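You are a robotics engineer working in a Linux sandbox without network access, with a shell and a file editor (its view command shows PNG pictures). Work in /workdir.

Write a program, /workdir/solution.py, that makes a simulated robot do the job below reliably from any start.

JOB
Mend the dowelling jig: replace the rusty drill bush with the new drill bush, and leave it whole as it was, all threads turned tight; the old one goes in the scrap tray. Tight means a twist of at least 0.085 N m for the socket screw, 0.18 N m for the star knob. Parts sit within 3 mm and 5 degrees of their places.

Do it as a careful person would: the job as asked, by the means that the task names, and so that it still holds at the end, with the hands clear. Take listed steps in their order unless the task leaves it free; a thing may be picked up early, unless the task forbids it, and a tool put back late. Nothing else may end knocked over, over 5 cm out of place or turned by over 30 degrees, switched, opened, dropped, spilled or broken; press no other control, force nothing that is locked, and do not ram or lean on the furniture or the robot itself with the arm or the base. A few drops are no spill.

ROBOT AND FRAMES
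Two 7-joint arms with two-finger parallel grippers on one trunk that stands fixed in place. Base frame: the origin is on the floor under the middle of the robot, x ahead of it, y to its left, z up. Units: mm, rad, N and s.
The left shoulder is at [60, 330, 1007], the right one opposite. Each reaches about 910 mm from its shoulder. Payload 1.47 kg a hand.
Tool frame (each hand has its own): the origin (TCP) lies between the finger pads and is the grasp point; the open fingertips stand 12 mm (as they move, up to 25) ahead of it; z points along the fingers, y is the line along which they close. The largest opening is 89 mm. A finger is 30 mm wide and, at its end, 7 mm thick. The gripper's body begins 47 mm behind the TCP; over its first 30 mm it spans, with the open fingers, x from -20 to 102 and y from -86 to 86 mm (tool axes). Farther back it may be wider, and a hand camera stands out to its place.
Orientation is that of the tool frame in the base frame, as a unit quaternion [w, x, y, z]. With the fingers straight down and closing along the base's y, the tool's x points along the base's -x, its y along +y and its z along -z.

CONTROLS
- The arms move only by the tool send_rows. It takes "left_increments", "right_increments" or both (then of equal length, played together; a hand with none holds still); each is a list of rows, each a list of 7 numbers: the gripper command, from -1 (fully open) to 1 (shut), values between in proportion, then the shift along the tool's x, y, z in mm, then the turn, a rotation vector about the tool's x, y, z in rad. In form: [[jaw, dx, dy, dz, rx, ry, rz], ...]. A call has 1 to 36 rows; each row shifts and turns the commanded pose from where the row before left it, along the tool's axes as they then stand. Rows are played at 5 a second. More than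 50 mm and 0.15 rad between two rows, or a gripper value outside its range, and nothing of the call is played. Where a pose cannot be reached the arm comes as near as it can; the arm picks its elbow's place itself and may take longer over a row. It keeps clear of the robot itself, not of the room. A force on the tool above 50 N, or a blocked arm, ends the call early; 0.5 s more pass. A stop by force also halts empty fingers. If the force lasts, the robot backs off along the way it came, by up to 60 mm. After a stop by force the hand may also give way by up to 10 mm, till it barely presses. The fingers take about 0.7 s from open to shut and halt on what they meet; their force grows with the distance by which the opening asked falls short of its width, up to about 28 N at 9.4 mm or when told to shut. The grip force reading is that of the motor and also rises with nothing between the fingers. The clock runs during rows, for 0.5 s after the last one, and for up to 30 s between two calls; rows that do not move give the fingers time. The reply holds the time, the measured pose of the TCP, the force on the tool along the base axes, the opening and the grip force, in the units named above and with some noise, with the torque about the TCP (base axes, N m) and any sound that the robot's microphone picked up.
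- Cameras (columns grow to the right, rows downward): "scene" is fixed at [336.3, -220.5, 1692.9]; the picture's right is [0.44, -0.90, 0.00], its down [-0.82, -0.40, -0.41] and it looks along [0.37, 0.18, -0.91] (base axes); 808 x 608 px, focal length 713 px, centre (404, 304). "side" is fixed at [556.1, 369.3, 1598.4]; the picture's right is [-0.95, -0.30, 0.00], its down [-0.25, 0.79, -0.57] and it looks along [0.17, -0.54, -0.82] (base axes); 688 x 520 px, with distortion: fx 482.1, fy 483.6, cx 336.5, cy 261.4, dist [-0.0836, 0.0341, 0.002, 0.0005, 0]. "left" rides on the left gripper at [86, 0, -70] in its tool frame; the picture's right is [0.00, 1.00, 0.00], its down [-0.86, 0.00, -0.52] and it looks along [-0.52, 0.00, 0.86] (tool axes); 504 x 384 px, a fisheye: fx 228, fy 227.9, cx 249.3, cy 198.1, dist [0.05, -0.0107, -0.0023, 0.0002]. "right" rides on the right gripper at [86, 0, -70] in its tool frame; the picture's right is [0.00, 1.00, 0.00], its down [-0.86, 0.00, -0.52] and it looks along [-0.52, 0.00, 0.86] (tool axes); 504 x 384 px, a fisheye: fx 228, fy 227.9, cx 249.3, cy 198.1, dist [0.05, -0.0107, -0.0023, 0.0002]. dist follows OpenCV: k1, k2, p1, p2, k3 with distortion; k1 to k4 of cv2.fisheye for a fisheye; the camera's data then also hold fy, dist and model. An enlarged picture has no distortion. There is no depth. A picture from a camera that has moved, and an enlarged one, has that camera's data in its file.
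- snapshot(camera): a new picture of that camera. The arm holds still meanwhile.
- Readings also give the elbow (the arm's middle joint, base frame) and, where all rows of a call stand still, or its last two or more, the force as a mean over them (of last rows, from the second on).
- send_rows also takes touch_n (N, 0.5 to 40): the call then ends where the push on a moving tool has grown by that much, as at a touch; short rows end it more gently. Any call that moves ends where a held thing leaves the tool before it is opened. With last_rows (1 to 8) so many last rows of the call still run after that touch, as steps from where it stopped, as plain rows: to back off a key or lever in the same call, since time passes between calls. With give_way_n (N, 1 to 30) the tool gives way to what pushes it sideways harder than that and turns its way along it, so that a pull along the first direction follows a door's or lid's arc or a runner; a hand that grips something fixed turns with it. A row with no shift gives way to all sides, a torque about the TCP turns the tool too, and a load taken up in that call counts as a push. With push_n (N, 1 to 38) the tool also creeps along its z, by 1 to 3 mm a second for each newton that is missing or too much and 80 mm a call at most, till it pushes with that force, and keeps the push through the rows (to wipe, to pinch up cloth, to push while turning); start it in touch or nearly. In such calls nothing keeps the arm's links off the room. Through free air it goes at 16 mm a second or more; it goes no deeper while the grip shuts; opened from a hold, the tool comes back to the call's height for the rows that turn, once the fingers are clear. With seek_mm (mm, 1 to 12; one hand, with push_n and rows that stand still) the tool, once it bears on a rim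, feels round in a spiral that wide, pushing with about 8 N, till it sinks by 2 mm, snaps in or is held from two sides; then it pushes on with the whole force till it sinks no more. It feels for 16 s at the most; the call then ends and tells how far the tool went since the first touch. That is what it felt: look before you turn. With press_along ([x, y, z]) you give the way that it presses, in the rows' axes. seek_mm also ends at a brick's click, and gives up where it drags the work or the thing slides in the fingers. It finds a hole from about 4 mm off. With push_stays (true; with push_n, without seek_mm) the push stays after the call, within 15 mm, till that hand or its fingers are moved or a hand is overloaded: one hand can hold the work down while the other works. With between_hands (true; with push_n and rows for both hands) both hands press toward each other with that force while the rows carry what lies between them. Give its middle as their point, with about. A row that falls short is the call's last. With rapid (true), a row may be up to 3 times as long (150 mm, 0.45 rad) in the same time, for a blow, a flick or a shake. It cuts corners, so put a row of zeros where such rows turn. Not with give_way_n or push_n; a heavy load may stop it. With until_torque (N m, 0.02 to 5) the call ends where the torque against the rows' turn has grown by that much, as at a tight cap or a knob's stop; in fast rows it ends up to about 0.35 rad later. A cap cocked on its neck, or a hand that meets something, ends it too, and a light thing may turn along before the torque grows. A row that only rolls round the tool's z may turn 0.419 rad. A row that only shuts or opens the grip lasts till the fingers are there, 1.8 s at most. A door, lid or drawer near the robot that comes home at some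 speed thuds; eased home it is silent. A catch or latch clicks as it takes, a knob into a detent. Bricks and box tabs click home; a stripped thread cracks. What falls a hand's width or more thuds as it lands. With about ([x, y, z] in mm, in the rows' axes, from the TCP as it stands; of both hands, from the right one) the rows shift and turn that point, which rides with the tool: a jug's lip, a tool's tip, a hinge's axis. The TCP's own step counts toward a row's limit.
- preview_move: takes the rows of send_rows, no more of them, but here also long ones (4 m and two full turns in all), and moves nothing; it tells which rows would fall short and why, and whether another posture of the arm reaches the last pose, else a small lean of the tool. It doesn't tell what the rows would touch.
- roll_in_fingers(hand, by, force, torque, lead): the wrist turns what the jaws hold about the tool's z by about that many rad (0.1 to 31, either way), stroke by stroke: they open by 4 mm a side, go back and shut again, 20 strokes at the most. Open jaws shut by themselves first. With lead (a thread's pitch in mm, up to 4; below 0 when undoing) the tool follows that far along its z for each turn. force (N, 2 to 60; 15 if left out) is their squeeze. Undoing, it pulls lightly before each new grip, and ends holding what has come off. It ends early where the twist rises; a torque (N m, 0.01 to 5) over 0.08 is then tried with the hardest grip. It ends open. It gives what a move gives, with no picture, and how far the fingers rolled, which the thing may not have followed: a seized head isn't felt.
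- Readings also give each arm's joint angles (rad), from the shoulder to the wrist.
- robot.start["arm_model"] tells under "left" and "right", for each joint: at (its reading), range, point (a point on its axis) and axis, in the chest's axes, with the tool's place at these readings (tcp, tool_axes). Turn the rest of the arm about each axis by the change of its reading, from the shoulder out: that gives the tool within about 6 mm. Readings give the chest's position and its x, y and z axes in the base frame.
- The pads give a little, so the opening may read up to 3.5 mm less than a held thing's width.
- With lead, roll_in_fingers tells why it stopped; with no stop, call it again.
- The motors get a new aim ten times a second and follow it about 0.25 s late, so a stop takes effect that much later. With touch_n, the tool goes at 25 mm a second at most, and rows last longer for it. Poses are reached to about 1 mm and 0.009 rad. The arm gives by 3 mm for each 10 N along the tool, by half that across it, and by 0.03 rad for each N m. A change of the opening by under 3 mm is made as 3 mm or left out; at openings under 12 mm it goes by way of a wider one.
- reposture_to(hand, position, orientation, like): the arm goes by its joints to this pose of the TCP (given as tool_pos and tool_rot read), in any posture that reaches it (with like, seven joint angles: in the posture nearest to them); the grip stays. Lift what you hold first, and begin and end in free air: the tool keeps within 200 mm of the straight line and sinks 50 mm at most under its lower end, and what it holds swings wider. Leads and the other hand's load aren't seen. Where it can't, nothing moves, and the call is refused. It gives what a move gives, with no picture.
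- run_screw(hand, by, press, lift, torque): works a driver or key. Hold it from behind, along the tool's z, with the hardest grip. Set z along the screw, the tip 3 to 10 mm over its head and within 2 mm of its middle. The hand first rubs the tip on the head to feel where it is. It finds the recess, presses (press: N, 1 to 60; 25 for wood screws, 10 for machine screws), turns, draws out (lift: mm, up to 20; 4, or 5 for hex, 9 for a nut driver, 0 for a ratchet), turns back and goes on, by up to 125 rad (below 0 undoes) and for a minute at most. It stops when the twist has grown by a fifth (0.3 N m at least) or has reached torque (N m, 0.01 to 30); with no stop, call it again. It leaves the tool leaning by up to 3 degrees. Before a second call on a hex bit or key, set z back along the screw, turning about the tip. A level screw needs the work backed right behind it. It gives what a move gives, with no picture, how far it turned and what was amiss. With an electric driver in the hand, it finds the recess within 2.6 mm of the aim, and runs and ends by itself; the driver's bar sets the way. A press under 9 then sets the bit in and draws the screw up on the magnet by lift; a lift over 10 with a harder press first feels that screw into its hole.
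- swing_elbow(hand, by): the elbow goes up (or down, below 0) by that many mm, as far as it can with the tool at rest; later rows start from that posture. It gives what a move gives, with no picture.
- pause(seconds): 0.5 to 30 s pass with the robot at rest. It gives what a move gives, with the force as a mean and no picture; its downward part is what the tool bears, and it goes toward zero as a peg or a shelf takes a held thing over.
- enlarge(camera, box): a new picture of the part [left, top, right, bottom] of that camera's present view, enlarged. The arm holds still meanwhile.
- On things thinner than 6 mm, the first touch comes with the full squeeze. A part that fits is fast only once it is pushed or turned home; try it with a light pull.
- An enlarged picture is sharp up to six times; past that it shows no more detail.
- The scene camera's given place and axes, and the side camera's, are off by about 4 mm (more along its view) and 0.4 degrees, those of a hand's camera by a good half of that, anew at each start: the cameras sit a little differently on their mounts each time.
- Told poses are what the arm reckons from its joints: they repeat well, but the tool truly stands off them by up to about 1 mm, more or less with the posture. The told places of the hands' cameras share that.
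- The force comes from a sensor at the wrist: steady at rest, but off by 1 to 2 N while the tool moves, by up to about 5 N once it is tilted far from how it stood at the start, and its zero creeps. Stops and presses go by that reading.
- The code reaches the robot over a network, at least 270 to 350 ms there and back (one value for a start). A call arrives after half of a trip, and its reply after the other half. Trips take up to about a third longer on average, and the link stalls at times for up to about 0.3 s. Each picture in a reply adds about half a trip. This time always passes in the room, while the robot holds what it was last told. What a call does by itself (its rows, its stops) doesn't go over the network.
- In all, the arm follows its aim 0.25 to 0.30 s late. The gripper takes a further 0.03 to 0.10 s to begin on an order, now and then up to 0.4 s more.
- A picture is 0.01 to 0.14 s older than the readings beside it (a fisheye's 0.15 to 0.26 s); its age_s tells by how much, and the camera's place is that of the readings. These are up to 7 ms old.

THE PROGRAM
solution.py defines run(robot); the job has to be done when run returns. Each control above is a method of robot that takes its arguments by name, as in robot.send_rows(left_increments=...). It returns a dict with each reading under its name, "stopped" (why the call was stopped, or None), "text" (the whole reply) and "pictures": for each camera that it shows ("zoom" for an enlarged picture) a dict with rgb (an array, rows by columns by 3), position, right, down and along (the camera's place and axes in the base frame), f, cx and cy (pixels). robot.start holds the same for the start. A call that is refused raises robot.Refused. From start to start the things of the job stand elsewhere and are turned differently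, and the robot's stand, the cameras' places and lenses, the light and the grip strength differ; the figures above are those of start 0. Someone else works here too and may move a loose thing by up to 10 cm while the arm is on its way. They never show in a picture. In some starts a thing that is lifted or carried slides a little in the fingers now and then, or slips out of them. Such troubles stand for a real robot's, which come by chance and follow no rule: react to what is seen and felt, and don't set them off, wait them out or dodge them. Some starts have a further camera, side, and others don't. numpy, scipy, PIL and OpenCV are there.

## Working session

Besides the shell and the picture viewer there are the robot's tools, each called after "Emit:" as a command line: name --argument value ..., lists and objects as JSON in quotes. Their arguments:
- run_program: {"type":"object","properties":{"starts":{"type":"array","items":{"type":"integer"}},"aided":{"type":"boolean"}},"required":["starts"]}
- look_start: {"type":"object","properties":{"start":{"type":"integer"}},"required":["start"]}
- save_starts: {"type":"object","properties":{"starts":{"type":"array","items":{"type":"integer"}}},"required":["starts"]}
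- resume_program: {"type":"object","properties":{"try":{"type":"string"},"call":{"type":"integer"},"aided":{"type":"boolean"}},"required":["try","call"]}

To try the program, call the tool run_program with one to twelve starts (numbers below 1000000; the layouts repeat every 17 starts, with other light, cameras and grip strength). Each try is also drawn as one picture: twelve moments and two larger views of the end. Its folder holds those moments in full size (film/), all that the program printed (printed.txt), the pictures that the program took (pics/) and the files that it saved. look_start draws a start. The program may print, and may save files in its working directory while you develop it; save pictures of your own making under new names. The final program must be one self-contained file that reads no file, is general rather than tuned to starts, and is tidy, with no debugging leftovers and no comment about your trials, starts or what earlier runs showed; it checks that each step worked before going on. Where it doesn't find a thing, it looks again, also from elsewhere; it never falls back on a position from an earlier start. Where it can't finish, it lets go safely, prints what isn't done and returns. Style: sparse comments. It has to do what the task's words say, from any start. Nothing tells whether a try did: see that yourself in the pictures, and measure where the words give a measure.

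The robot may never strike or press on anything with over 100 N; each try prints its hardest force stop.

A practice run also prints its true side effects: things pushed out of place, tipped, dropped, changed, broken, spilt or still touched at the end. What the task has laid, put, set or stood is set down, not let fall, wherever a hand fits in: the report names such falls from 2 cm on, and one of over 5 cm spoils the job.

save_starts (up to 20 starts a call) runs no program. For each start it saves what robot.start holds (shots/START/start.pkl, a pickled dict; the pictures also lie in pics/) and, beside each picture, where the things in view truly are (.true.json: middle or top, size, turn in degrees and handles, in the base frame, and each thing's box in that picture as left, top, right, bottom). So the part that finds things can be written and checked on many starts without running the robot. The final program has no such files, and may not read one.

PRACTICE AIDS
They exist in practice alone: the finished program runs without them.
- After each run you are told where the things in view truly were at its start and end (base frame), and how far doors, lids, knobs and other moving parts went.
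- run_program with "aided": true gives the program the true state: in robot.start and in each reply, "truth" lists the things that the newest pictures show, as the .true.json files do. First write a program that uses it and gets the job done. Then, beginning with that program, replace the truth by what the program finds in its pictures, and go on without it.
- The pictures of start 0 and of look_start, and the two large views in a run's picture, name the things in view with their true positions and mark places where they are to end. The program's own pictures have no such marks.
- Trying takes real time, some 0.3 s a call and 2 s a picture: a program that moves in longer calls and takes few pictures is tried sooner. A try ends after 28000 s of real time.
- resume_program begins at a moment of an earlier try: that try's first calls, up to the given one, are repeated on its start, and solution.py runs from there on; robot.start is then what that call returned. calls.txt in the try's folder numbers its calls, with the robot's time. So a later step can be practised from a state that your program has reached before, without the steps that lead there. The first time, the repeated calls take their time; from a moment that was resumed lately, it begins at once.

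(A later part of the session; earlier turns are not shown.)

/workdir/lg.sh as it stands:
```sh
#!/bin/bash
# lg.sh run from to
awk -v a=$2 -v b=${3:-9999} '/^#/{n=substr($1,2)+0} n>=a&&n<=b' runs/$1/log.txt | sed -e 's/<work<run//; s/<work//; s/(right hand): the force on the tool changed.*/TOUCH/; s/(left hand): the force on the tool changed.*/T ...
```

```bash
cd /workdir && sed -n 350,398p src/g_job.py; W=220 ./lg.sh 032_start108 0 | grep -n -i -E "tighten|binds|key" | head -40
```

```text
        if self.plate.seated:
            self.free_screws()
        try:
            self.lift_off(self.plate)
        except Stuck:
            for screw in self.screws:
                screw.undone, screw.offset = False, raised(screw.seat[1], THREAD)
            raise

    def pick_rusty(self):
        self.arrange()
        for roll in (0.0, 2.0, -2.0):
            arm, T = self.lookout(self.body.pose[:3, 3], MAT + 140, [self.right], roll)
            if arm is None:
                continue
            self.go(arm, T, 89)
            self.see(arm, self.body)
            view = self.zoom(arm, self.around(carry(self.body.pose, self.body.shape.skin), 5), *self.bushes)
            shares = [view.colour_share(bush.shape, bush.pose, is_brown) for bush in self.bushes]
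            if max(shares) > 0.2 + sorted(shares)[1]:
                self.old = self.bushes[np.argmax(shares)]
                self.old.name, self.new.seat = 'rusty bush', self.old.seat
                return
        raise Trouble('no bush looks rusty')

    def scrapped(self):
        self.find(self.old)
        middle = carry(inv(self.tray.pose) @ self.old.pose, (0, 0, 20))
        return self.old.parent is None and (abs(middle) < [38, 50, 35]).all()

    def scrap(self):
        old, tray = self.old, self.tray

        def choose():
            places = grid([-14, 0, 14], [-20, 0, 20], [4])
            goals = [(norm(at[:2]) / 20, tray.pose @ frame(at, yaw)) for at in places for yaw in np.arange(24) * PI / 12]
            return self.plan(old, sorted(goals, key=lambda f: f[0]), [self.right], LEANS)
        self.find(tray)
        if self.scrapped():
            return
        if old.seated:
            self.arrange()
        elif choose() is None:
            self.fetch(old)
        plan = self.take(old, choose)
        arm, place = plan.arm, inv(tray.pose) @ plan.goal
        self.go(arm, raised(plan.goal @ inv(old.offset), 24))
        self.see(arm, tray)
        self.put(arm, tray.pose @ place)
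755:>>> tighten the first screw
756: plan hex key right w20 at [ 636. -450. 862.] slope 0 roll 1.36 -> [ 636. -450. 862.] slope 0 roll 1.36 0.1s
759: match[59] hex key 0.94 moved 4.3 c[ 632.6 -447.4 810. ] yaw 89.8 tilt 0.0
760:#439 1079s r move<approach<take<take_key x1 p[ 632.3 -447.2 894.9] tilt0.4 r 1.38 w40.0 F[0. 0.5 0.2] Tz0.0 
762:#440 1082s r feel<approach<take<take_key x9 {'touch_n': 4.0} p[ 632.4 -446.8 861.3] tilt0.0 r 1.37 w40.0 F[0. 0.5 0.3] Tz0.0 
763:#441 1083s r shut<take<take_key<socket x1 p[ 632.8 -446.9 861.7] tilt0.2 r 1.37 w20.0 F[0.5 0.5 0.4] Tz0.01 
764:#442 1085s r draw_out<take<take_key<socket x3 {'touch_n': 5} p[ 632.2 -447. 872.6] tilt0.3 r 1.37 w20.0 F[ 1.9 0.4 -1.2] Tz0.0 
765:#443 1086s r draw_out<take<take_key<socket x3 {'touch_n': 5} p[ 632.5 -447. 884.4] tilt0.2 r 1.37 w20.0 F[ 0.1 0.5 -0.3] Tz0.0 
766:#444 1088s r draw_out<take<take_key<socket x3 {'touch_n': 5} p[ 632.5 -446.8 894.9] tilt0.2 r 1.37 w20.0 F[ 0.4 0.5 -0.8] Tz0.0 
767:#445 1089s r draw_out<take<take_key<socket x3 {'touch_n': 5} p[ 632.2 -447. 906.1] tilt0.0 r 1.37 w20.0 F[-0.2 0.4 -0.6] Tz-0.01 
772: inspect[61] hex key 0.89 off [ 2.4 -0.54 107.68] moved [ 1.87 -0.83 -0.02] turn [ 0.5 1. -0. ] c[ 669.4 -135.3 875.3] yaw -51.5 tilt 1.2 tip 0.88
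773:#449 1108s r travel<aim<socket<tighten x3 {'touch_n': 8} p[ 658.8 -123.5 917.5] tilt1.2 r -1.90 w20.0 F[ 0. 0.4 -0.2] Tz0.0 
775:#450 1109s r feel<aim<socket<tighten x1 {'touch_n': 4.0} p[ 659.1 -123.2 914.7] tilt1.2 r -1.91 w20.0 F[ 0. 0.4 -0.2] Tz0.0 
776:#451 enlarge right [225, 133, 276, 184] refine<socket<tighten
778:#452 1111s r settle<hover<socket<tighten x1 p[ 658.5 -114.6 910.1] tilt1.2 r -1.90 w20.0 F[ 0. 0.3 -0.3] Tz0.0 
780:#453 enlarge right [224, 149, 275, 200] settle<hover<socket<tighten
782:#454 1114s r touch<socket<tighten x10 {'touch_n': 2} p[ 658.1 -114.6 906.6] tilt1.2 r -1.90 w20.0 F[0. 0.5 0.7] Tz0.0 row 7 TOUCH
784:#455 1115s r socket<tighten x2 p[ 658.9 -114.6 909.6] tilt1.2 r -1.90 w20.0 F[ 0. 0.4 -0.3] Tz0.0 
786: inspect[63] hex key 0.90 off [ 2.54 -0.48 107.57] moved [ 0.14 0.06 -0. ] turn [-0. 0.1 0. ] c[ 658.3 -114.3 857.9] yaw -51.1 tilt 0.3 tip 0.93
796:#462 1122s r touch<enter<socket<tighten x9 {'touch_n': 2} p[ 654.7 -117.1 909.5] tilt0.9 r -1.90 w20.0 F[-0.4 1.6 0.4] Tz0.01 row 3 TOUCH
798:#463 1126s r roll<enter<socket<tighten x13 {'push_n': 4, 'until_torque': 0.04} p[ 655.2 -116.6 908.9] tilt1.2 r -0.74 w20.0 F[-1.3 2.7 3.8] Tz0.0 
800:#464 1128s r roll<enter<socket<tighten x8 p[ 654.9 -116.9 906.7] tilt0.8 r -1.79 w20.0 F[-3.1 2.3 0.8] Tz-0.09 
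812:#471 1136s r touch<enter<socket<tighten x9 {'touch_n': 2} p[ 654.2 -115.7 907.3] tilt1.9 r -1.78 w20.0 F[-0.6 -0.2 0. ] Tz0.0 row 8 TOUCH
814:#472 1138s r roll<enter<socket<tighten x13 {'push_n': 4, 'until_torque': 0.04} p[ 654. -115.4 906.8] tilt2.0 r -1.47 w20.0 F[-0.1 0.1 0.3] Tz0.0 row 6 (right hand): the torque grew by the amount asked; the commanded pose
816:#473 1140s r roll<enter<socket<tighten x4 {'push_n': 4} p[ 654.2 -115.5 906.8] tilt2.0 r -1.59 w20.0 F[-1.3 -0.3 4.7] Tz-0.02 
820:#475 1143s r leave<enter<socket<tighten x4 {'touch_n': 3} p[ 653.5 -115.5 908.5] tilt2.0 r -1.59 w20.0 F[-0. 0.3 -0.2] Tz-0.01 
832:#482 1150s r touch<enter<socket<tighten x10 {'touch_n': 2} p[ 654.8 -117.3 909.9] tilt1.2 r -1.60 w20.0 F[1.1 1.6 1.1] Tz0.0 row 3 TOUCH
834:#483 1154s r roll<enter<socket<tighten x13 {'push_n': 4, 'until_torque': 0.04} p[ 655.7 -117.4 909.9] tilt1.1 r -0.45 w20.0 F[2.9 3.1 3.8] Tz0.01 
836:#484 1156s r roll<enter<socket<tighten x8 p[ 655.2 -117.3 909.5] tilt0.9 r -1.50 w20.0 F[-0.1 3. 3.3] Tz0.0 
843:#488 1160s r touch<enter<socket<tighten x9 {'touch_n': 2} p[ 655. -117.2 908.9] tilt0.9 r -1.50 w20.0 F[0.1 2.6 1. ] Tz0.0 row 3 TOUCH
845:#489 1164s r roll<enter<socket<tighten x13 {'push_n': 4, 'until_torque': 0.04} p[ 655.9 -117.7 906.8] tilt0.8 r -0.36 w20.0 F[-0.1 1.1 1. ] Tz0.02 row 13 (right hand): the torque grew by the amount asked; the commanded p
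847:#490 1165s r roll<enter<socket<tighten x4 {'push_n': 4} p[ 656. -117.2 906.7] tilt1.0 r -0.49 w20.0 F[-1. 0.2 3.7] Tz-0.01 
851:#492 1169s r leave<enter<socket<tighten x4 {'touch_n': 3} p[ 656.1 -117.2 909. ] tilt1.0 r -0.49 w20.0 F[-0.1 0.3 -0.3] Tz0.0 
855:#494 1173s r leave<enter<socket<tighten x5 {'touch_n': 3} p[ 655.8 -117.1 909. ] tilt1.0 r -0.49 w20.0 F[-0.1 0.3 -0.4] Tz0.0 
859:#496 1177s r leave<enter<socket<tighten x5 {'touch_n': 3} p[ 656.1 -117. 909.1] tilt1.0 r -0.49 w20.0 F[-0.1 0.2 -0.3] Tz0.0 
863:#498 1181s r leave<enter<socket<tighten x5 {'touch_n': 3} p[ 655.9 -117.2 909.6] tilt1.0 r -0.49 w20.0 F[-0. 0.2 -0.2] Tz0.0 
867:#500 1185s r leave<enter<socket<tighten x5 {'touch_n': 3} p[ 655.8 -117.1 909.1] tilt1.0 r -0.49 w20.0 F[-0.1 0.2 -0.2] Tz0.0 
871:>>> the key binds in the socket
874: inspect[64] hex key 0.72 off [ 2.85 -0.01 107.56] moved [ 0.32 0.47 -0.01] turn [-0.3 0.2 0. ] c[ 656.3 -116.6 865.4] yaw -132.0 tilt 0.4 tip 0.88
875:#504 1204s r travel<go<gauge_key<return_key x20 {'touch_n': 8} p[ 625.4 -449.8 920.7] tilt1.1 r 1.35 w20.0 F[-0.1 0.3 -0.2] Tz0.0 
```

```bash
cd /workdir && cat src/f_hands.py | head -290
```

```text
# ---------------------------------------------------------------- handling things

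LEANS = np.radians(np.arange(-180, 180, 10))


class Plan:
    """An arm, its grasp in the part's frame, the part's goal, and by how much the grasp is too shallow."""

    def __init__(self, arm, grip, grasp, goal, shallow):
        self.arm, self.grip, self.grasp, self.goal, self.shallow = arm, grip, grasp, goal, shallow


class Handler(Bench):
    """Finds, takes, carries and puts down."""
    SAFE = MAT + 120    # an empty hand travels above this

    def __init__(self, robot):
        super().__init__(robot)
        self.snags = []     # grasp poses that the fingers failed to reach

    def parking(self, arm):
        return arm.posed(arm.shoulder * [1, 1, 0] + [520, -210 * arm.side, 980])

    def park(self, arm):
        if apart(arm.pose, self.parking(arm)) > 30:
            self.travel(arm, self.parking(arm))

    def leave(self):
        self.park(self.right)
        self.park(self.left)

    def hand(self, arm, opening=0):
        points = hand_points(round(max(arm.width, opening)))
        if arm.held:
            points = np.vstack([points, carry(arm.held.offset, self.figure(arm.held).skin)])
        return points

    def go(self, arm, goal, opening=0):
        self.park(self.left if arm is self.right else self.right)
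        self.travel(arm, goal, 0 if arm.held else opening)

    def travel(self, arm, goal, opening=0):
        """Rise, pass over whatever is in the way and come down; a load is carried low, slowly and by feel."""
        relief, points, start = self.relief(), self.hand(arm, opening), arm.pose
        poses = [start] + arm.between(start, goal, 9, 0.046)
        over = 10 if arm.held else 12
        need = np.array([T[2, 3] + over - relief.clearance(points, T, 12) for T in poses])
        need = np.array([need[max(i - 2, 0):i + 3].max() for i in range(len(need))])
        if not arm.held and norm(goal[:2, 3] - start[:2, 3]) > 30:
            need = np.maximum(need, self.SAFE)
        index = np.arange(len(poses))
        level = np.linspace(start[2, 3], goal[2, 3], len(poses))
        if arm.held:
            level = np.maximum(start[2, 3] - 9 * index, goal[2, 3] - 9 * index[::-1]).clip(level.min())
        heights = np.maximum(level, (need - 9 * abs(index[:, None] - index)).max(1))
        route = [raised(poses[i], heights[i] - poses[i][2, 3]) for i in sorted({*index[::3], index[-1]})]
        rows = []
        if heights[0] > start[2, 3] + 0.01:
            rows = arm.rows_through(arm.between(start, route[0], 25, 0.1)) + arm.rest_rows()
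        if opening:
            arm.set_jaw(opening)
        rows += arm.rows_through(route[1:], route[0])
        if heights[-1] > goal[2, 3] + 0.01:
            rows += arm.rest_rows() + arm.rows_through(arm.between(route[-1], goal, 20, 0.1), route[-1])
        arm.arrive(arm.send(rows, touch_n=8) if arm.held else arm.send(rows), goal)

    def clear_over(self, arm, T):
        """A pose, raised as far as the hand and its load need to be clear of things."""
        return raised(T, max(10.5 - self.relief().clearance(self.hand(arm), T, 12), 0))

    @staticmethod
    def lookout(point, height, arms, roll=0.0, back=60):
        """An arm, and its pose for a look at a point with the fingers about so far short of it."""
        for short, lean in sorted(grid(spread(-40, 200, 20), (0, 0.36)), key=lambda w: abs(w[0] - back) + 130 * w[1]):
            for arm in arms:
                pos = carry(arm.posed((*point[:2], height), roll), (-short, 0, 0))
                T = arm.posed(pos, roll, unit(lean * arm.outward(pos, -UP) - UP))
                if arm.spare(T) > 15 and norm((pos - arm.shoulder)[:2]) > 470 + 250 * lean:
                    return arm, T
        return None, None

    def arms_for(self, point):
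        near = self.right.spare(self.right.posed((*point[:2], MAT + 150))) > -40
        return [self.right, self.left] if near or point[1] < 0 else [self.left, self.right]

    def see(self, arm, part):
        """Measure a part from where the hand is."""
        part = self.root(part)
        if not (self.measure(arm, part, 8, 0.12) or self.measure(arm, part, 24, 0.3)):
            part.lost = True
            raise Trouble(f'the {part.name} is not where it was')

    def measure(self, arm, part, radius, turn):
        outline = carry(part.pose, self.figure(part).skin)
        view = self.zoom(arm, self.around(outline, radius), part)
        rating, T = self.match(view, part, part.pose, radius, turn)
        if rating > SURE:
            part.pose = T
        return rating > SURE

    def refine(self, arm, part):
        """A close look at one part of the jig; gives whether it is there."""
        view = self.zoom(arm, self.around(carry(part.pose, part.shape.skin), 6), part)
        ways = FLAT if part.period else SHIFT
        poses = [part.pose]
        if part is self.plate and part.seated:       # loose, it may tip over the edges of the bushes' collars
            poses += [self.body.pose @ part.seat[1] @ frame(roll=-tip) for tip in (0, 0.05, 0.1)]
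        T = max((fit([view], part.shape, T, ways, 2.0) for T in poses), key=lambda T: view.score(part.shape, T))
        if view.score(part.shape, T) > 0.4:
            part.pose = T
            return True
        return False

    def search(self, part):
        """Look for a part near its last place, then farther off and from other sides."""
        self.leave()
        self.follow_board()
        middle = np.array([*carry(part.pose, part.middle)[:2], MAT])
        tiles = middle + 230 * np.array([(0, -1, 0), (0, 1, 0), (1, 0, 0), (-1, 0, 0), (0, -2, 0)])
        looks = [(middle, source) for source in ('scene', 0.0, 'side', 2.0, -2.0)]
        for centre, source in looks + [(tile, source) for source in ('scene', 0.0) for tile in tiles]:
            if source in self.fixed:
                self.leave()
            elif isinstance(source, str):
                continue
            else:
                source, T = self.lookout(centre, MAT + 230, self.arms_for(centre), source, 0)
                if source is None:
                    continue
                self.go(source, T, 89)
            view = self.zoom(source, self.around(centre[None], 130), part)
            for rating, T in self.scan(view, part, centre, 130, centre is middle and source != 'scene')[:2]:
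                if rating > 0.45 and self.confirm(part, T):
                    return
        raise Trouble(f'the {part.name} was not found')

    def guesses(self, part, T, relief):
        """How a part may lie about a pose: fallen straight from it, a little cocked, or in any posture."""
        middle, low = carry(T, part.middle), carry(T, part.shape.skin)[:, 2].min()
        turns = [(0, 0, 0)] + [0.2 * way * T[:3, axis] for way in (-1, 1) for axis in (0, 1) if part.seat]
        poses = [twist(-drop * UP, turn, middle) @ T for drop in spread(0, max(low - MAT, 0), 4) for turn in turns]
        floors = set(relief.under(self.around(middle[None], 14)).clip(max=low + 10)) | {min(relief.under(middle), MAT)}
        postures = part.postures(7 / np.ptp(part.shape.skin, axis=0).max(), floors, MAT)
        return poses + [part.resting(rest, middle[:2], yaw, floor) for rest, yaw, floor in postures]

    def confirm(self, part, near):
        """Tell from close by how a part lies about a pose; off the floor, that takes more than one side."""
        shape, relief, views, poses = self.figure(part), self.relief(part), [], []
        points, middle = carry(near, shape.skin), carry(near, part.middle)
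        guesses = self.guesses(part, near, relief)
        box = self.around(np.vstack([carry(T, shape.skin[::9]) for T in guesses[::5]]), 14)

        def freely(T, reach):
            return fit(views, shape, fit(views, shape, T, FREE, reach, part.middle), FREE, 3, part.middle)

        def merit(T):
            ratings = sorted(self.rate(view, part, shape, fit([view], shape, T, SHIFT, 1)) for view in views)
            sunk = carry(T, part.shape.skin)[:, 2].min() < min(relief.under(carry(T, part.middle)), MAT) - 3
            return np.mean(ratings[-2:]) - 0.1 * (sunk or relief.clearance(part.shape.skin, T, 4) > 3)
        for roll in (0.0, 2.0, -2.0):
            arm, goal = self.lookout(middle, max(points[:, 2].max() + 45, MAT + 150), self.arms_for(middle), roll, 0)
            if arm is None:
                continue
            self.go(arm, goal, 89)
            view = self.zoom(arm, box, part)
            views.append(view)
            poses += [fit([view], shape, T, FLAT, 3) for _, T in view.sweep(shape, guesses, 16, 1.8)[:24]]
            fitted = poses if len(views) == 1 else [freely(T, reach) for T in poses for reach in (4, 8)]
            rating, T = max(((merit(T), T) for T in fitted), key=lambda f: f[0], default=(0, near))
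            if rating > 0.8 and (len(views) > 1 or carry(T, part.shape.skin)[:, 2].min() < MAT + 1):
                break
        if views and rating > SURE + (0.1 if len(views) == 1 else 0.03):
            self.adopt(part, T)
        return not part.lost

    def adopt(self, part, T):
        """Take a lost part to be at a pose: caught in its seat, in one of its rests, or propped up."""
        if part.period and tilt_of(T) < 0.5:
            T = T @ frame(yaw=part.period * round(wrap(yaw_of(part.pose) - yaw_of(T)) / part.period))
        part.pose, part.lost = T, False
        if part.caught():
            return part.attach(part.seat[0])
        laid = self.laid(part, T)
        if norm(laid[2, :3] - T[2, :3]) < 0.12 and abs(carry(laid - T, part.middle)[2]) < 3:
            part.pose = laid

    def find(self, part):
        part = self.root(part)
        if part.lost:
            part.attach(None)
            if not self.confirm(part, part.pose):
                self.search(part)

    def inspect(self, arm):
        """Measure how the held part sits in the fingers; of the upright key, the tip counts."""
        if arm.held is self.key and tilt_of(self.key.pose) < 0.3:
            seen = self.fit_tip(arm) or self.fit_held(arm) and self.fit_tip(arm)
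        else:
            seen = self.fit_held(arm)
        if not seen:
            raise Trouble(f'the {arm.held.name} sits badly in the fingers')

    def fit_held(self, arm):
        """A held part slides along the fingers and pivots between them; seldom does it slide across."""
        part, point = arm.held, arm.held_grip.point
        shape, turns = self.figure(part), np.kron(np.eye(2), arm.pose[:3, :3])
        for pivot, across, ways in ((0.3, 0, turns[:, 1:]), (0.7, 0, turns[:, 1:]), (0.3, 12, turns)):
            view = self.zoom(arm, self.around(carry(part.pose, shape.skin), 30 * pivot + across), part)
            poses = [arm.pose @ twist([0, 0, dz], [0, turn, 0], carry(part.offset, point)) @ part.offset
                     for dz, turn in grid(spread(-12, 12, 1.5), spread(-pivot, pivot, 0.05))]
            found = view.sweep(shape, poses, across, 2.0)[:5]
            poses = [fit([view], shape, T, ways, 1.5, point) for T in [part.pose] + [T for _, T in found]]
            ratings = [view.score(shape, T) - 0.03 * norm(carry(T - part.pose, point)) ** 0.5 for T in poses]
            if max(ratings) > SURE:
                part.pose = poses[np.argmax(ratings)]
                return True
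        return False

    def fit_tip(self, arm):
        key, shape = self.key, key_tip_shape()
        for radius in (6, 20):
            view = self.zoom(arm, self.around(carry(key.pose, [(0, 0, -4), (0, 0, 30)]), radius + 3), key)
            pivot = carry(key.pose, arm.held_grip.point)
            poses = [twist([0, 0, 0], arm.pose[:3, 1] * a, pivot) @ key.pose for a in spread(-radius, radius, 4) / 100]
            for _, T in view.sweep(shape, poses, 2.8, 0.4)[:1]:
                T = fit([view], shape, T, SHIFT, 0.8)
                if view.score(shape, T) > SURE:
                    turn = np.cross(unit(key.pose[:3, 3] - pivot), unit(T[:3, 3] - pivot))
                    key.pose = twist([0, 0, 0], turn, pivot) @ key.pose
                    return True
        return False

    @staticmethod
    def grasps(part, arm, leans, roll, most_cant):
        """(cost, grip, heading, lean) for the ways that a hand can come at a part, best first."""
        found = []
        for rank, grip in enumerate(part.grips):
            for heading, lean in grid(grip.headings, leans):
                T = part.pose @ grip.tool(heading, lean)
                slope, cant = np.arccos(np.clip(-T[2, 2], -1, 1)), abs(T[2, 1])
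                if slope < 0.92 and cant < most_cant and arm.reaches(T, 45):
                    cost = 12 * slope + 20 * cant + 3 * rank + abs(arm.roll(T) - roll) + arm.strain(T)
                    found.append((cost, grip, heading, lean))
        return sorted(found, key=lambda f: f[0])

    @staticmethod
    def crowding(grip, T, relief):
        """A cost that grows as things come close to the hand; infinite where it does not fit."""
        cost = np.inf
        for margin in (1, 2, 3, 4):
            if any(relief.clearance(hand_points(width), T, margin) < 0.5 for width in (grip.opening, grip.width)):
                break
            cost = 2.0 * (4 - margin)
        return cost

    def snagged(self, T):
        return sum(apart(T, snag) < 6 and norm(rotvec(inv(T) @ snag)) < 0.2 for snag in self.snags)

    def best_goal(self, arm, grip, grasp, goals, relief, roll=0.0, least=np.inf):
        best = None
        for cost, goal in goals:
            if cost >= least:
                break
            T = goal @ grasp
            cost += 0.5 * abs(arm.roll(T) - roll) + 6 * np.arccos(np.clip(-T[2, 2], -1, 1)) + arm.strain(T)
            if cost < least and T[2, 2] < -0.6 and arm.reaches(T, 30):
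                cost += self.crowding(grip, T, relief)
                if cost < least:
                    best, least = goal, cost
        return least, best

    def plan(self, part, goals, arms, leans=(0.0,), roll=0.0, most_cant=0.2):
        """The cheapest arm, grasp and goal with which a part can be taken and put, or None."""
        relief, best, least = self.relief(part), None, np.inf
        for rank, arm in enumerate(arms):
            for cost, grip, heading, lean in self.grasps(part, arm, leans, roll, most_cant):
                cost += 4 * rank
                if cost >= least:
                    break
                depths = spread(min(grip.depth, 3.5), grip.depth, 1)[::-1]
                for depth, aside in grid(depths, [0, 7, -7] if abs(lean) > 0.01 else [0]):
                    grasp = grip.tool(heading, lean, depth, aside)
                    crowding = self.crowding(grip, part.pose @ grasp, relief)
                    if crowding < np.inf and grip.spans(part.shape, grasp):
                        cost += crowding + min(grip.depth - depth, 4) / 2 + 15 * self.snagged(part.pose @ grasp)
                        more, goal = self.best_goal(arm, grip, grasp, goals, relief, roll, least - cost)
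                        if goal is not None:
                            best, least = Plan(arm, grip, grasp, goal, grip.depth - depth), cost + more
```

```bash
cd /workdir && cat src/f_hands.py | tail -n +291; cat lg.sh tight.py dev/hook.py
```

```text
                        break
        return best

    def spots(self, part, rest, height=0):
        """Free places for a part that leave room for the larger ones still on the jig."""
        kept = []
        for larger in (self.plate, self.bar):
            if larger is part:
                break
            if larger.seated:
                kept += [(larger.shape, T) for _, T in self.free_places(larger, np.eye(4), kept)[:1]]
        places = self.free_places(part, rest, kept) or self.free_places(part, rest, [])
        return [(cost, raised(T, height)) for cost, T in places]

    def free_places(self, part, rest, kept):
        """(cost, pose) of places on the mat in easy reach of the right hand, best first."""
        relief, here, found = self.relief(part, kept=kept), part.pose, []
        room = relief.room(MAT)
        places = carry(self.board.pose, grid(spread(-150, 150, 10), spread(-310, 310, 10), [0]))
        reach = norm((places - self.right.shoulder)[:, :2], axis=1)
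        places = places[(reach > 490) & (reach < 690) & (room[relief.cells(places)] > 20)]
        outward = unit((places - self.right.shoulder)[:, :2])
        near_key = np.maximum(130 - norm((places - self.block.pose[:3, 3])[:, :2], axis=1), 0)
        for turn in np.arange(-12, 12) * PI / 12:
            T = part.resting(rest, np.zeros(2), yaw_of(here) + turn, MAT)
            foot = carry(T, part.shape.skin)[::3] * [1, 1, 0]
            free = room[relief.cells(places[:, None] + foot)].min(0)
            cost = (norm((places - here[:3, 3])[:, :2], axis=1) / 40 + abs(turn) * (part.period > 2)
                    + np.maximum(36 - free, 0) / 2.5 + near_key / 10 + 1e3 * (free < 12))
            cost += 8 * (norm(T[:2, 2]) + outward @ T[:2, 2])       # a lying part points its top at the hand
            found += [(cost[i], frame((*places[i, :2], 0)) @ T) for i in np.argsort(cost)[:12] if cost[i] < 1e3]
        return sorted(found, key=lambda f: f[0])

    def approach(self, part, choose):
        """Plan, look from over the part, and bring the open fingers round it; gives the plan."""
        for _ in range(3):
            self.find(part)
            plan = choose()
            if plan is None:
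                raise Cramped(part)
            arm, T = plan.arm, part.pose @ plan.grasp
            rise = max(self.SAFE - T[2, 3], 45)
            while rise > 45 and arm.spare(raised(T, rise)) < 8:
                rise -= 5
            self.go(arm, raised(T, rise), max(plan.grip.opening, 60))
            self.see(arm, part)
            if apart(T, part.pose @ plan.grasp) < 10:
                break
        if part is not self.root(part):
            self.refine(arm, part)
        T = part.pose @ plan.grasp
        over = self.clear_of(part, T, 4)
        arm.set_jaw(plan.grip.opening)
        arm.move(over, 20)
        arm.settle(over, within=max(0.7, (plan.grip.opening - plan.grip.width) / 9))
        arm.idle, deeper = arm.force, min(plan.shallow, 3)
        if arm.feel(T @ frame((0, 0, deeper)), 2.5 if deeper else 4) > deeper + 2.5:
            self.snags.append(T)
            raise Cramped(part) if self.snagged(T) > 1 else Trouble(f'the fingers met something over the {part.name}')
        self.snags.clear()
        return plan

    def take(self, part, choose):
        """Grasp a part, and draw it out if it is in its seat."""
        plan = self.approach(part, choose)
        arm, seated = plan.arm, part.seated
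        arm.shut(part, plan.grip)
        arm.hold(part, plan.grip)
        if seated:
            if tilt_of(part.pose) > 0.02:
                arm.move(frame(part.pose[:3, 3] + 0.5 * UP, yaw_of(part.pose)) @ inv(part.offset))
            self.draw_out(arm, part.travel + 4)
        return plan

    def draw_out(self, arm, rise):
        """Lift the held part straight up, easing it where it binds; what is held fast is left."""
        part, low, binds = arm.held, arm.pose, 0
        while binds < 6:
            risen = arm.pose[2, 3] - low[2, 3]
            if risen > rise - 1.5:
                return
            stopped = arm.send(arm.shift_rows(min(rise - risen, 11) * UP, 3), touch_n=5 + 3 * binds)
            load, gain = arm.force - arm.idle, arm.pose[2, 3] - low[2, 3] - risen
            bound = load[2] < -4
            if stopped or bound or gain < 0.5:
                binds += 1 + bound
                arm.send(arm.shift_rows((load * [0.3, 0.3, 0]).clip(-1, 1) - bound * (gain + min(risen, 2)) * UP, 3))
        arm.move(low, 4)
        self.let_go(arm, lost=True)
        part.undone = False
        raise Stuck(f'the {part.name} is stuck')

    def put(self, arm, goal):
        """Set the held part down by feel."""
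        T = goal @ inv(arm.held.offset)
        self.go(arm, raised(T, 17 if arm.held is self.plate else 8))
        room = self.relief().clearance(hand_points(round(arm.width)), T, 1)
        arm.feel(raised(T, -np.clip(room + 2, 0, 12)), 2, 3)
        self.let_go(arm)

    def let_go(self, arm, parent=None, lost=False):
        part = arm.held
        arm.release(arm.held_grip.opening, parent)
        part.lost = lost
        self.withdraw(arm, part)
        if parent is None and not lost:
            part.pose = self.laid(part, part.pose)

    def clear_of(self, part, T, gap):
        """A tool pose drawn back along its fingers until their tips are a gap short of the part."""
        points = carry(inv(T) @ part.pose, self.figure(part).skin)
        return T @ frame((0, 0, points[:, 2].min() - tip_ahead(20) - gap))

    def withdraw(self, arm, part):
        arm.move(self.clear_of(part, arm.pose, 12), 15)

    def laid(self, part, T):
        """A part's pose in the rest that is nearest to a pose."""
        middle = carry(T, part.middle)[:2]
        rest = max(part.rests, key=lambda R: R[2, 2] * T[2, 2] + norm(R[2, :2]) * norm(T[2, :2]))
        yaw = yaw_of(T) if abs(rest[2, 2]) > 0.9 else np.arctan2(T[1, 2], T[0, 2]) - np.arctan2(rest[1, 2], rest[0, 2])
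        return part.resting(rest, middle, yaw, min(self.relief(part).under(middle), MAT + 4))

    def set_aside(self, arm):
        """Put the held part on a free place, in the rest that suits the grasp best."""
        part = arm.held
        for height, rest in product((0, 8), part.rests):
            _, goal = self.best_goal(arm, arm.held_grip, inv(part.offset), self.spots(part, rest, height), self.relief())
            if goal is not None:
                return self.put(arm, goal)
        raise Trouble(f'there is no room for the {part.name}')

    def handy(self, part):
        """Whether a part stands upright and clear on the mat, in reach of the right hand."""
        if part.parent is not None or tilt_of(part.pose) > 0.1:
            return False
        clear = self.relief(part).clearance(part.shape.skin, raised(part.pose, 3), 8) > 0
        return clear and self.plan(part, [(0, part.pose)], [self.right]) is not None

    def shift(self, part, suits=None):
        """Take a part to a free place, as near upright as one grasp can bring it; best to one that suits."""
        def suited(spot):
            here, part.pose = part.pose, spot[1]
            good, part.pose = suits(), here
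            return good

        def plans():
            spots, arms = self.spots(part, part.rests[0]), [self.right, self.left]
            if suits:
                yield self.plan(part, list(islice(filter(suited, spots[::2]), 30)), arms, LEANS, most_cant=0.5)
            yield self.plan(part, spots, [self.right])
            for cant, rest, height in product((0.2, 0.5), part.rests[:3], (0, 8)):
                yield self.plan(part, self.spots(part, rest, height), arms, LEANS, most_cant=cant)
        plan = self.take(part, lambda: next(filter(None, plans()), None))
        self.put(plan.arm, plan.goal)

    def fetch(self, part):
        """Bring a part, however it lies, to stand handy."""
        self.find(part)
        for _ in range(5):
            if self.handy(part):
                return
            self.shift(part)
        raise Trouble(f'the {part.name} could not be stood up')

    def graspable(self, part, T):
        here, part.pose = part.pose, T
        plan, part.pose = self.plan(part, [(0, T)], [self.right, self.left], LEANS), here
        return plan is not None

    def pushes(self, part):
        """(cost, arm, start, shift) for the ways to push a part into the open with the shut fingers."""
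        others, whole, fingers = self.relief(part), self.relief(), hand_points(0)
        points = carry(part.pose, part.shape.skin)
        floor = others.under(points).min()
        room = others.room(floor)
        for turn, far in grid(np.arange(24) * PI / 12, (30, 60, 100, 135, 170)):
            line = frame(points.mean(0), yaw_of(part.pose) + turn)
            way, (along, across, _) = line[:3, 0], carry(inv(line), points).T
            free = [room[others.cells(points + k * way)].min() for k in spread(0, far, 10)]
            if min(free) < min(free[0], 3) - 3 or (floor < MAT and way[0] < 0):
                continue
            if not self.graspable(part, self.laid(part, frame(far * way) @ part.pose)):
                continue
            for back, aside, roll in grid((20, 35), (0, 8, -8), np.arange(4) * QUARTER):
                start = line @ frame((along[abs(across - aside) < 8].min(initial=0) - back, aside, 0), roll, roll=PI)
                path = [frame(k * way) @ start for k in spread(0, far + back - 10, 12)]
                path = raised(np.array(path), 2 - min(others.clearance(fingers, T, 2) for T in path))
                start, end = path[0], path[-1]
                if whole.clearance(fingers, start, 2) < 1 or whole.clearance(fingers, frame(back * way) @ start, 0) > -3:
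                    continue
                cost = (far + back) / 20 + start[2, 3] - min(free[-1], 35) / 2 + abs(aside) / 4
                for rank, arm in enumerate((self.right, self.left)):
                    if arm.reaches(start, 50) and arm.reaches(end, 20):
                        yield cost + 4 * rank + abs(arm.roll(start)), arm, start, (end - start)[:3, 3]

    def nudge(self, part):
        """Push a part into the open; gives whether there was a way to."""
        _, arm, start, shift = min(self.pushes(part), key=lambda f: f[0], default=[None] * 4)
        if arm:
            self.go(arm, raised(start, 50), 1)
            part.lost = True
            if arm.feel(start, 4) < 3:
                arm.send(arm.shift_rows(shift, int(norm(shift) / 5)), touch_n=14)
                part.pose = frame((arm.pose - start)[:3, 3] - 15 * unit(shift)) @ part.pose
                arm.send(arm.shift_rows(-6 * unit(shift), 2))
            arm.move(raised(arm.pose, 20), 10)
        return arm is not None

    def make_room(self, part):
        """Look anew at a part that no grasp fits; if it does lie so, push it clear or move a neighbour away."""
        def gap(other):
            ours, theirs = (carry(p.pose, p.shape.skin[::5])[:, :2] for p in (part, other))
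            return norm(ours[:, None] - theirs, axis=2).min()
        before, self.root(part).lost = part.pose, True
        self.find(part)
        if norm(carry(part.pose - before, part.middle)) > 5:
            return
        loose = [p for p in self.known() if p.grips and p.parent is None and p is not self.body and gap(p) < 60]
        for other in sorted(loose, key=gap):
            if other is not part and self.graspable(other, other.pose):
                return self.shift(other, lambda: gap(other) > 60)
            if self.nudge(other):
                return
#!/bin/bash
# lg.sh run from to
awk -v a=$2 -v b=${3:-9999} '/^#/{n=substr($1,2)+0} n>=a&&n<=b' runs/$1/log.txt | sed -e 's/<work<run//; s/<work//; s/(right hand): the force on the tool changed.*/TOUCH/; s/(left hand): the force on the tool changed.*/TOUCH/; s/stopped in row/row/; s/_zoom<//; s/true yaw/ty/; s/  */ /g' | cut -c1-${W:-170}
import sys,glob,re
for d in sorted(glob.glob(f'runs/{sys.argv[1]}*')):
    step=None; peak={}; L=open(d+'/log.txt').read().split('\n'); low=[]
    for i,l in enumerate(L):
        if l.startswith('>>> ') and not l.startswith('>>>  '): step=l[4:]
        if 'roll<tighten' in l:
            m=re.match(r'\s+twist (\S+)',L[i+1]); peak[step]=float(m.group(1))
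        if '!!' in l: low.append(l.strip()[:70])
    sc=[float(m.group(2)) for l in L for m in [re.match(r'\s+match\[\d+\] ([a-z ]+) (\d\.\d\d)',l)] if m]
    print(d[5:],list(peak.values()),'match min',sorted(sc)[:4],set(low))


# ---- development hook
import builtins, pickle, sys, time, traceback
np.set_printoptions(precision=2, suppress=True, linewidth=200)
_LOG = open('log.txt', 'w'); _SH = []; _S = {'n': 0, 'job': None, 'truth': [], 't0': time.process_time()}
def log(*a): builtins.print(*a, file=_LOG, flush=True)
def print(*a):
    log('>>>', *a)
    if not a[0].startswith((' ', 'Not', 'The jig')): _save(a[0])
    if a[0].startswith((' ', 'Not', 'The jig')): builtins.print(f"#{_S['n']}", *a)
def _who(k=2, n=4):
    f = sys._getframe(k); out = []
    while f and len(out) < n:
        if f.f_code.co_name not in ('send', 'follow', 'call', '_call', 'attempt', '<lambda>', 'w', 'enlarge', 'picture', 'zoom', '_settle', '_inspect', '_refine', '_sight', '_confirm', '<genexpr>'): out.append(f.f_code.co_name)
        f = f.f_back
    return '<'.join(out)
_call0 = Link.call
def _call(self, control, **a):
    _S['n'] += 1
    r = _call0(self, control, **a)
    if 'truth' in r and r.get('pictures'): _S['truth'] = r['truth']
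    n = 'left' if 'left_increments' in a or a.get('hand') == 'left' or a.get('camera') == 'left' else 'right'
    if control == 'enlarge':
        log(f"#{_S['n']} enlarge {a['camera']} {a['box']} {_who()}"); return r
    J = _S['job']; arm = getattr(J, n); T = arm.pose
    rows = a.get(n + '_increments', [])
    opt = {k: v for k, v in a.items() if k in ('touch_n', 'push_n', 'until_torque', 'seek_mm')}
    log(f"#{_S['n']} {r['time_s']:.0f}s {n[0]} {_who()} x{len(rows)} {opt or ''} p{T[:3,3].round(1)} tilt{np.degrees(np.arccos(min(1,-T[2,2]))):.1f} r {arm.roll(T):.2f} w{arm.width} F{arm.force.round(1)} Tz{arm.torque[2]} {(r['stopped'] or '')[:95]}")
    f = sys._getframe(1)
    while f and not isinstance(f.f_locals.get('self'), Turner): f = f.f_back
    if f:
        s = f.f_locals['self']
        if hasattr(s, 'idle'): log(f"        twist {s.twist:.3f} load {s.load.round(1)}" + (f" depth {s.depth:.2f} miss {(T[:3,:3].T @ (carry(T, s.about) - s.head))[:2].round(2)}" if isinstance(s, Socket) else ''))
    for l in r['text'].split('\n'):
        if 'sound' in l or 'hear' in l: log('   !!', l)
    return r
Link.call = _call
_NAMES = {'jig': 'dowelling jig body', 'hex key': 'tee handle hex key', 'new bush': 'drill bush', 'rusty bush': 'rusty drill bush'}
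def _true(part, T):
    pts = carry(T, part.shape.skin); L = part.shape.skin; c = carry(T, (L.min(0) + L.max(0)) / 2)
    c_ = [t for t in _S['truth'] if _NAMES.get(part.name, part.name) in t['name']]
    if not c_: return f'c{c.round(1)} yaw {np.degrees(yaw_of(T)):.1f} tilt {np.degrees(tilt_of(T)):.1f}'
    t = min(c_, key=lambda t: norm(np.subtract(t.get('centre', t.get('top')), c)))
    return f"c{c.round(1)} yaw {np.degrees(yaw_of(T)):.1f} tilt {np.degrees(tilt_of(T)):.1f} | err {(c - t.get('centre', t.get('top'))).round(1)} true yaw {t.get('yaw')} tilt {t.get('tilt')}"
_zoom0 = Bench.zoom
def _zoom(self, camera, points, *subjects):
    v = _zoom0(self, camera, points, *subjects); _S['view'] = v
    _SH.append(dict(n=_S['n'], tag=_who(2, 2), png=cv2.imencode('.jpg', v.rgb[..., ::-1], [1, 96])[1], f=v.f, centre=v.centre, pose=v.pose, cover=v.cover.solids, marks=[], truth=_S['truth'], tool=self.right.pose, items=[]))
    return v
Bench.zoom = _zoom
def _mark(job, part, T, fig=True):
    shape = job.figure(part) if fig else part.shape
    _SH[-1]['marks'].append(_S['view'].samples(shape, T)[1]); _SH[-1]['items'].append((part.name, T, shape.edges, shape.skin, shape.solids))
    return _S['view'].score(shape, T)
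_match0 = Bench.match
def _match(self, view, part, T, *a, **k):
    r, F = _match0(self, view, part, T, *a, **k); _mark(self, part, F)
    log(f'     match[{len(_SH)-1}] {part.name} {r:.2f} moved {apart(T, F):.1f}', _true(part, F)); return r, F
Bench.match = _match
_scan0 = Bench.scan
def _scan(self, view, part, *a):
    t = time.process_time(); R = _scan0(self, view, part, *a)
    for r, F in R[:3]: log(f'     scan[{len(_SH)-1}] {part.name} {r:.2f}', _true(part, F), f'{time.process_time()-t:.1f}s')
    if R: _mark(self, part, R[0][1])
    return R
Bench.scan = _scan
_refine0 = Handler.refine
def _refine(self, arm, part, *a):
    T = part.pose; r = _refine0(self, arm, part, *a)
    log(f'     refine[{len(_SH)-1}] {part.name} {r} {_mark(self, part, part.pose, False):.2f} moved {(part.pose-T)[:3,3].round(2)}', _true(part, part.pose)); return r
Handler.refine = _refine
_inspect0 = Handler.inspect
def _inspect(self, arm):
    part = arm.held; O = part.offset
    try: _inspect0(self, arm)
    finally: log(f'     inspect[{len(_SH)-1}] {part.name} {_mark(self, part, part.pose):.2f} off {part.offset[:3,3].round(2)} moved {(part.offset-O)[:3,3].round(2)} turn {np.degrees(rotvec(part.offset @ inv(O))).round(1)}', _true(part, part.pose), f'tip {_S["view"].score(key_tip_shape(), part.pose):.2f}' if part is self.key else '')
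Handler.inspect = _inspect
_plan0 = Handler.plan
def _plan(self, part, *a, **k):
    t = time.process_time(); p = _plan0(self, part, *a, **k)
    if p:
        T = part.pose @ p.grasp; G = p.goal @ p.grasp
        log(f'     plan {part.name} {p.arm.name} w{p.grip.width} at {T[:3,3].round(0)} slope {np.degrees(np.arccos(min(1,-T[2,2]))):.0f} roll {p.arm.roll(T):.2f} -> {G[:3,3].round(0)} slope {np.degrees(np.arccos(min(1,-G[2,2]))):.0f} roll {p.arm.roll(G):.2f} {time.process_time()-t:.1f}s')
    else: log(f'     plan {part.name} NONE {time.process_time()-t:.1f}s')
    return p
Handler.plan = _plan
_confirm0 = Handler.confirm
def _confirm(self, part, near):
    t = time.process_time(); log(f'     confirm {part.name} near', _true(part, near)); n = len(_SH)
    r = _confirm0(self, part, near)
    if r and len(_SH) > n: _mark(self, part, part.pose)
    log(f'     confirm[{len(_SH)-1}] {part.name} {r} views {len(_SH)-n} seated {part.seated}', _true(part, part.pose), f'{time.process_time()-t:.1f}s'); return r
Handler.confirm = _confirm
_adopt0 = Handler.adopt
def _adopt(self, part, T):
    log(f'     adopt {part.name} {_S["view"].score(self.figure(part), T):.2f}', _true(part, T)); _adopt0(self, part, T)
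Handler.adopt = _adopt
_sight0 = Job.sight
def _sight(self, arm, part):
    _sight0(self, arm, part); log('     bias', arm.bias, arm.mount[:3, 3], 'mend', arm.name, arm.mend[:3, 3], np.degrees(rotvec(arm.mend)), _true(part, part.pose))
Job.sight = _sight
_settle0 = Arm.settle
def _settle(self, goal, point=(0, 0, 0), *a, **k):
    _settle0(self, goal, point, *a, **k); log('     settled', (carry(goal, point) - carry(self.pose, point)).round(2), 'steady' if self.steady[0] is self.link.readings else '')
Arm.settle = _settle
_STATES = {}
def _save(name):
    J = _S['job']; ix = lambda p: None if p is None else p.name if isinstance(p, Arm) else J.parts.index(p)
    st = J.link.robot.start
    start = {k: v for k, v in st.items() if k not in ('truth', 'text')}
    start['pictures'] = {c: dict(p, rgb=p['rgb'].shape) for c, p in st['pictures'].items()}
    _STATES[name] = pickle.dumps(dict(n=_S['n'], start=start, readings={k: v for k, v in J.link.readings.items() if k not in ('truth', 'text', 'pictures')},
        parts=[(p.name, ix(p.parent), p.offset, p.lost, p.undone, p.seat and (ix(p.seat[0]), p.seat[1])) for p in J.parts],
        cams=[(a.sighted, a.sightings, a.mount, a.bias) for a in (J.right, J.left)], arms=[(a.sag, a.mend, a.jaw, ix(a.held), a.held and a.held.grips.index(a.held_grip), a.held_width) for a in (J.right, J.left)],
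        fixed=J.fixed, old=ix(J.old), home=J.home, turned={ix(p): v for p, v in J.turned.items()},
        sets={k: [ix(p) for p in getattr(J, k)] for k in ('seized',)}))
def _load(robot):
    import base64, zlib
    s = pickle.loads(zlib.decompress(base64.b64decode(STATE)))
    for p in s['start']['pictures'].values(): p['rgb'] = np.zeros(p['rgb'], np.uint8)
    class Proxy:
        start = s['start']
        def __getattr__(self, k): return getattr(robot, k)
    J = Job(Proxy()); J.link.readings = s['readings']; _S['n'] = s['n']
    at = lambda i: None if i is None else getattr(J, i) if isinstance(i, str) else J.parts[i]
    for p, (p.name, parent, p.offset, p.lost, p.undone, seat) in zip(J.parts, s['parts']): p.parent, p.seat = at(parent), seat and [at(seat[0]), seat[1]]
    for a, (a.sag, a.mend, a.jaw, held, grip, a.held_width) in zip((J.right, J.left), s['arms']): a.held = at(held); a.held_grip = a.held and a.held.grips[grip]
    for a, (a.sighted, a.sightings, a.mount, a.bias) in zip((J.right, J.left), s['cams']): pass
    J.fixed, J.old, J.home, J.turned = s['fixed'], at(s['old']), s['home'], {at(i): v for i, v in s['turned'].items()}
    for k, v in s['sets'].items(): setattr(J, k, {at(i) for i in v})
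    steps = J.steps(); names = [n for n, _ in steps]; J.steps = lambda: steps[names.index(FIRST):]
    return J
def run(robot):
    J = _S['job'] = _load(robot) if 'STATE' in globals() else Job(robot)
    try:
        if 'TWEAK' in globals(): TWEAK(J)
        J.work()
    except Exception:
        log(traceback.format_exc()); builtins.print(traceback.format_exc()[-600:])
    finally:
        log('sag', J.right.sag, 'cpu', time.process_time() - _S['t0'])
        pickle.dump(_SH, open('shots.pkl', 'wb')); pickle.dump(_STATES, open('states.pkl', 'wb'))
```

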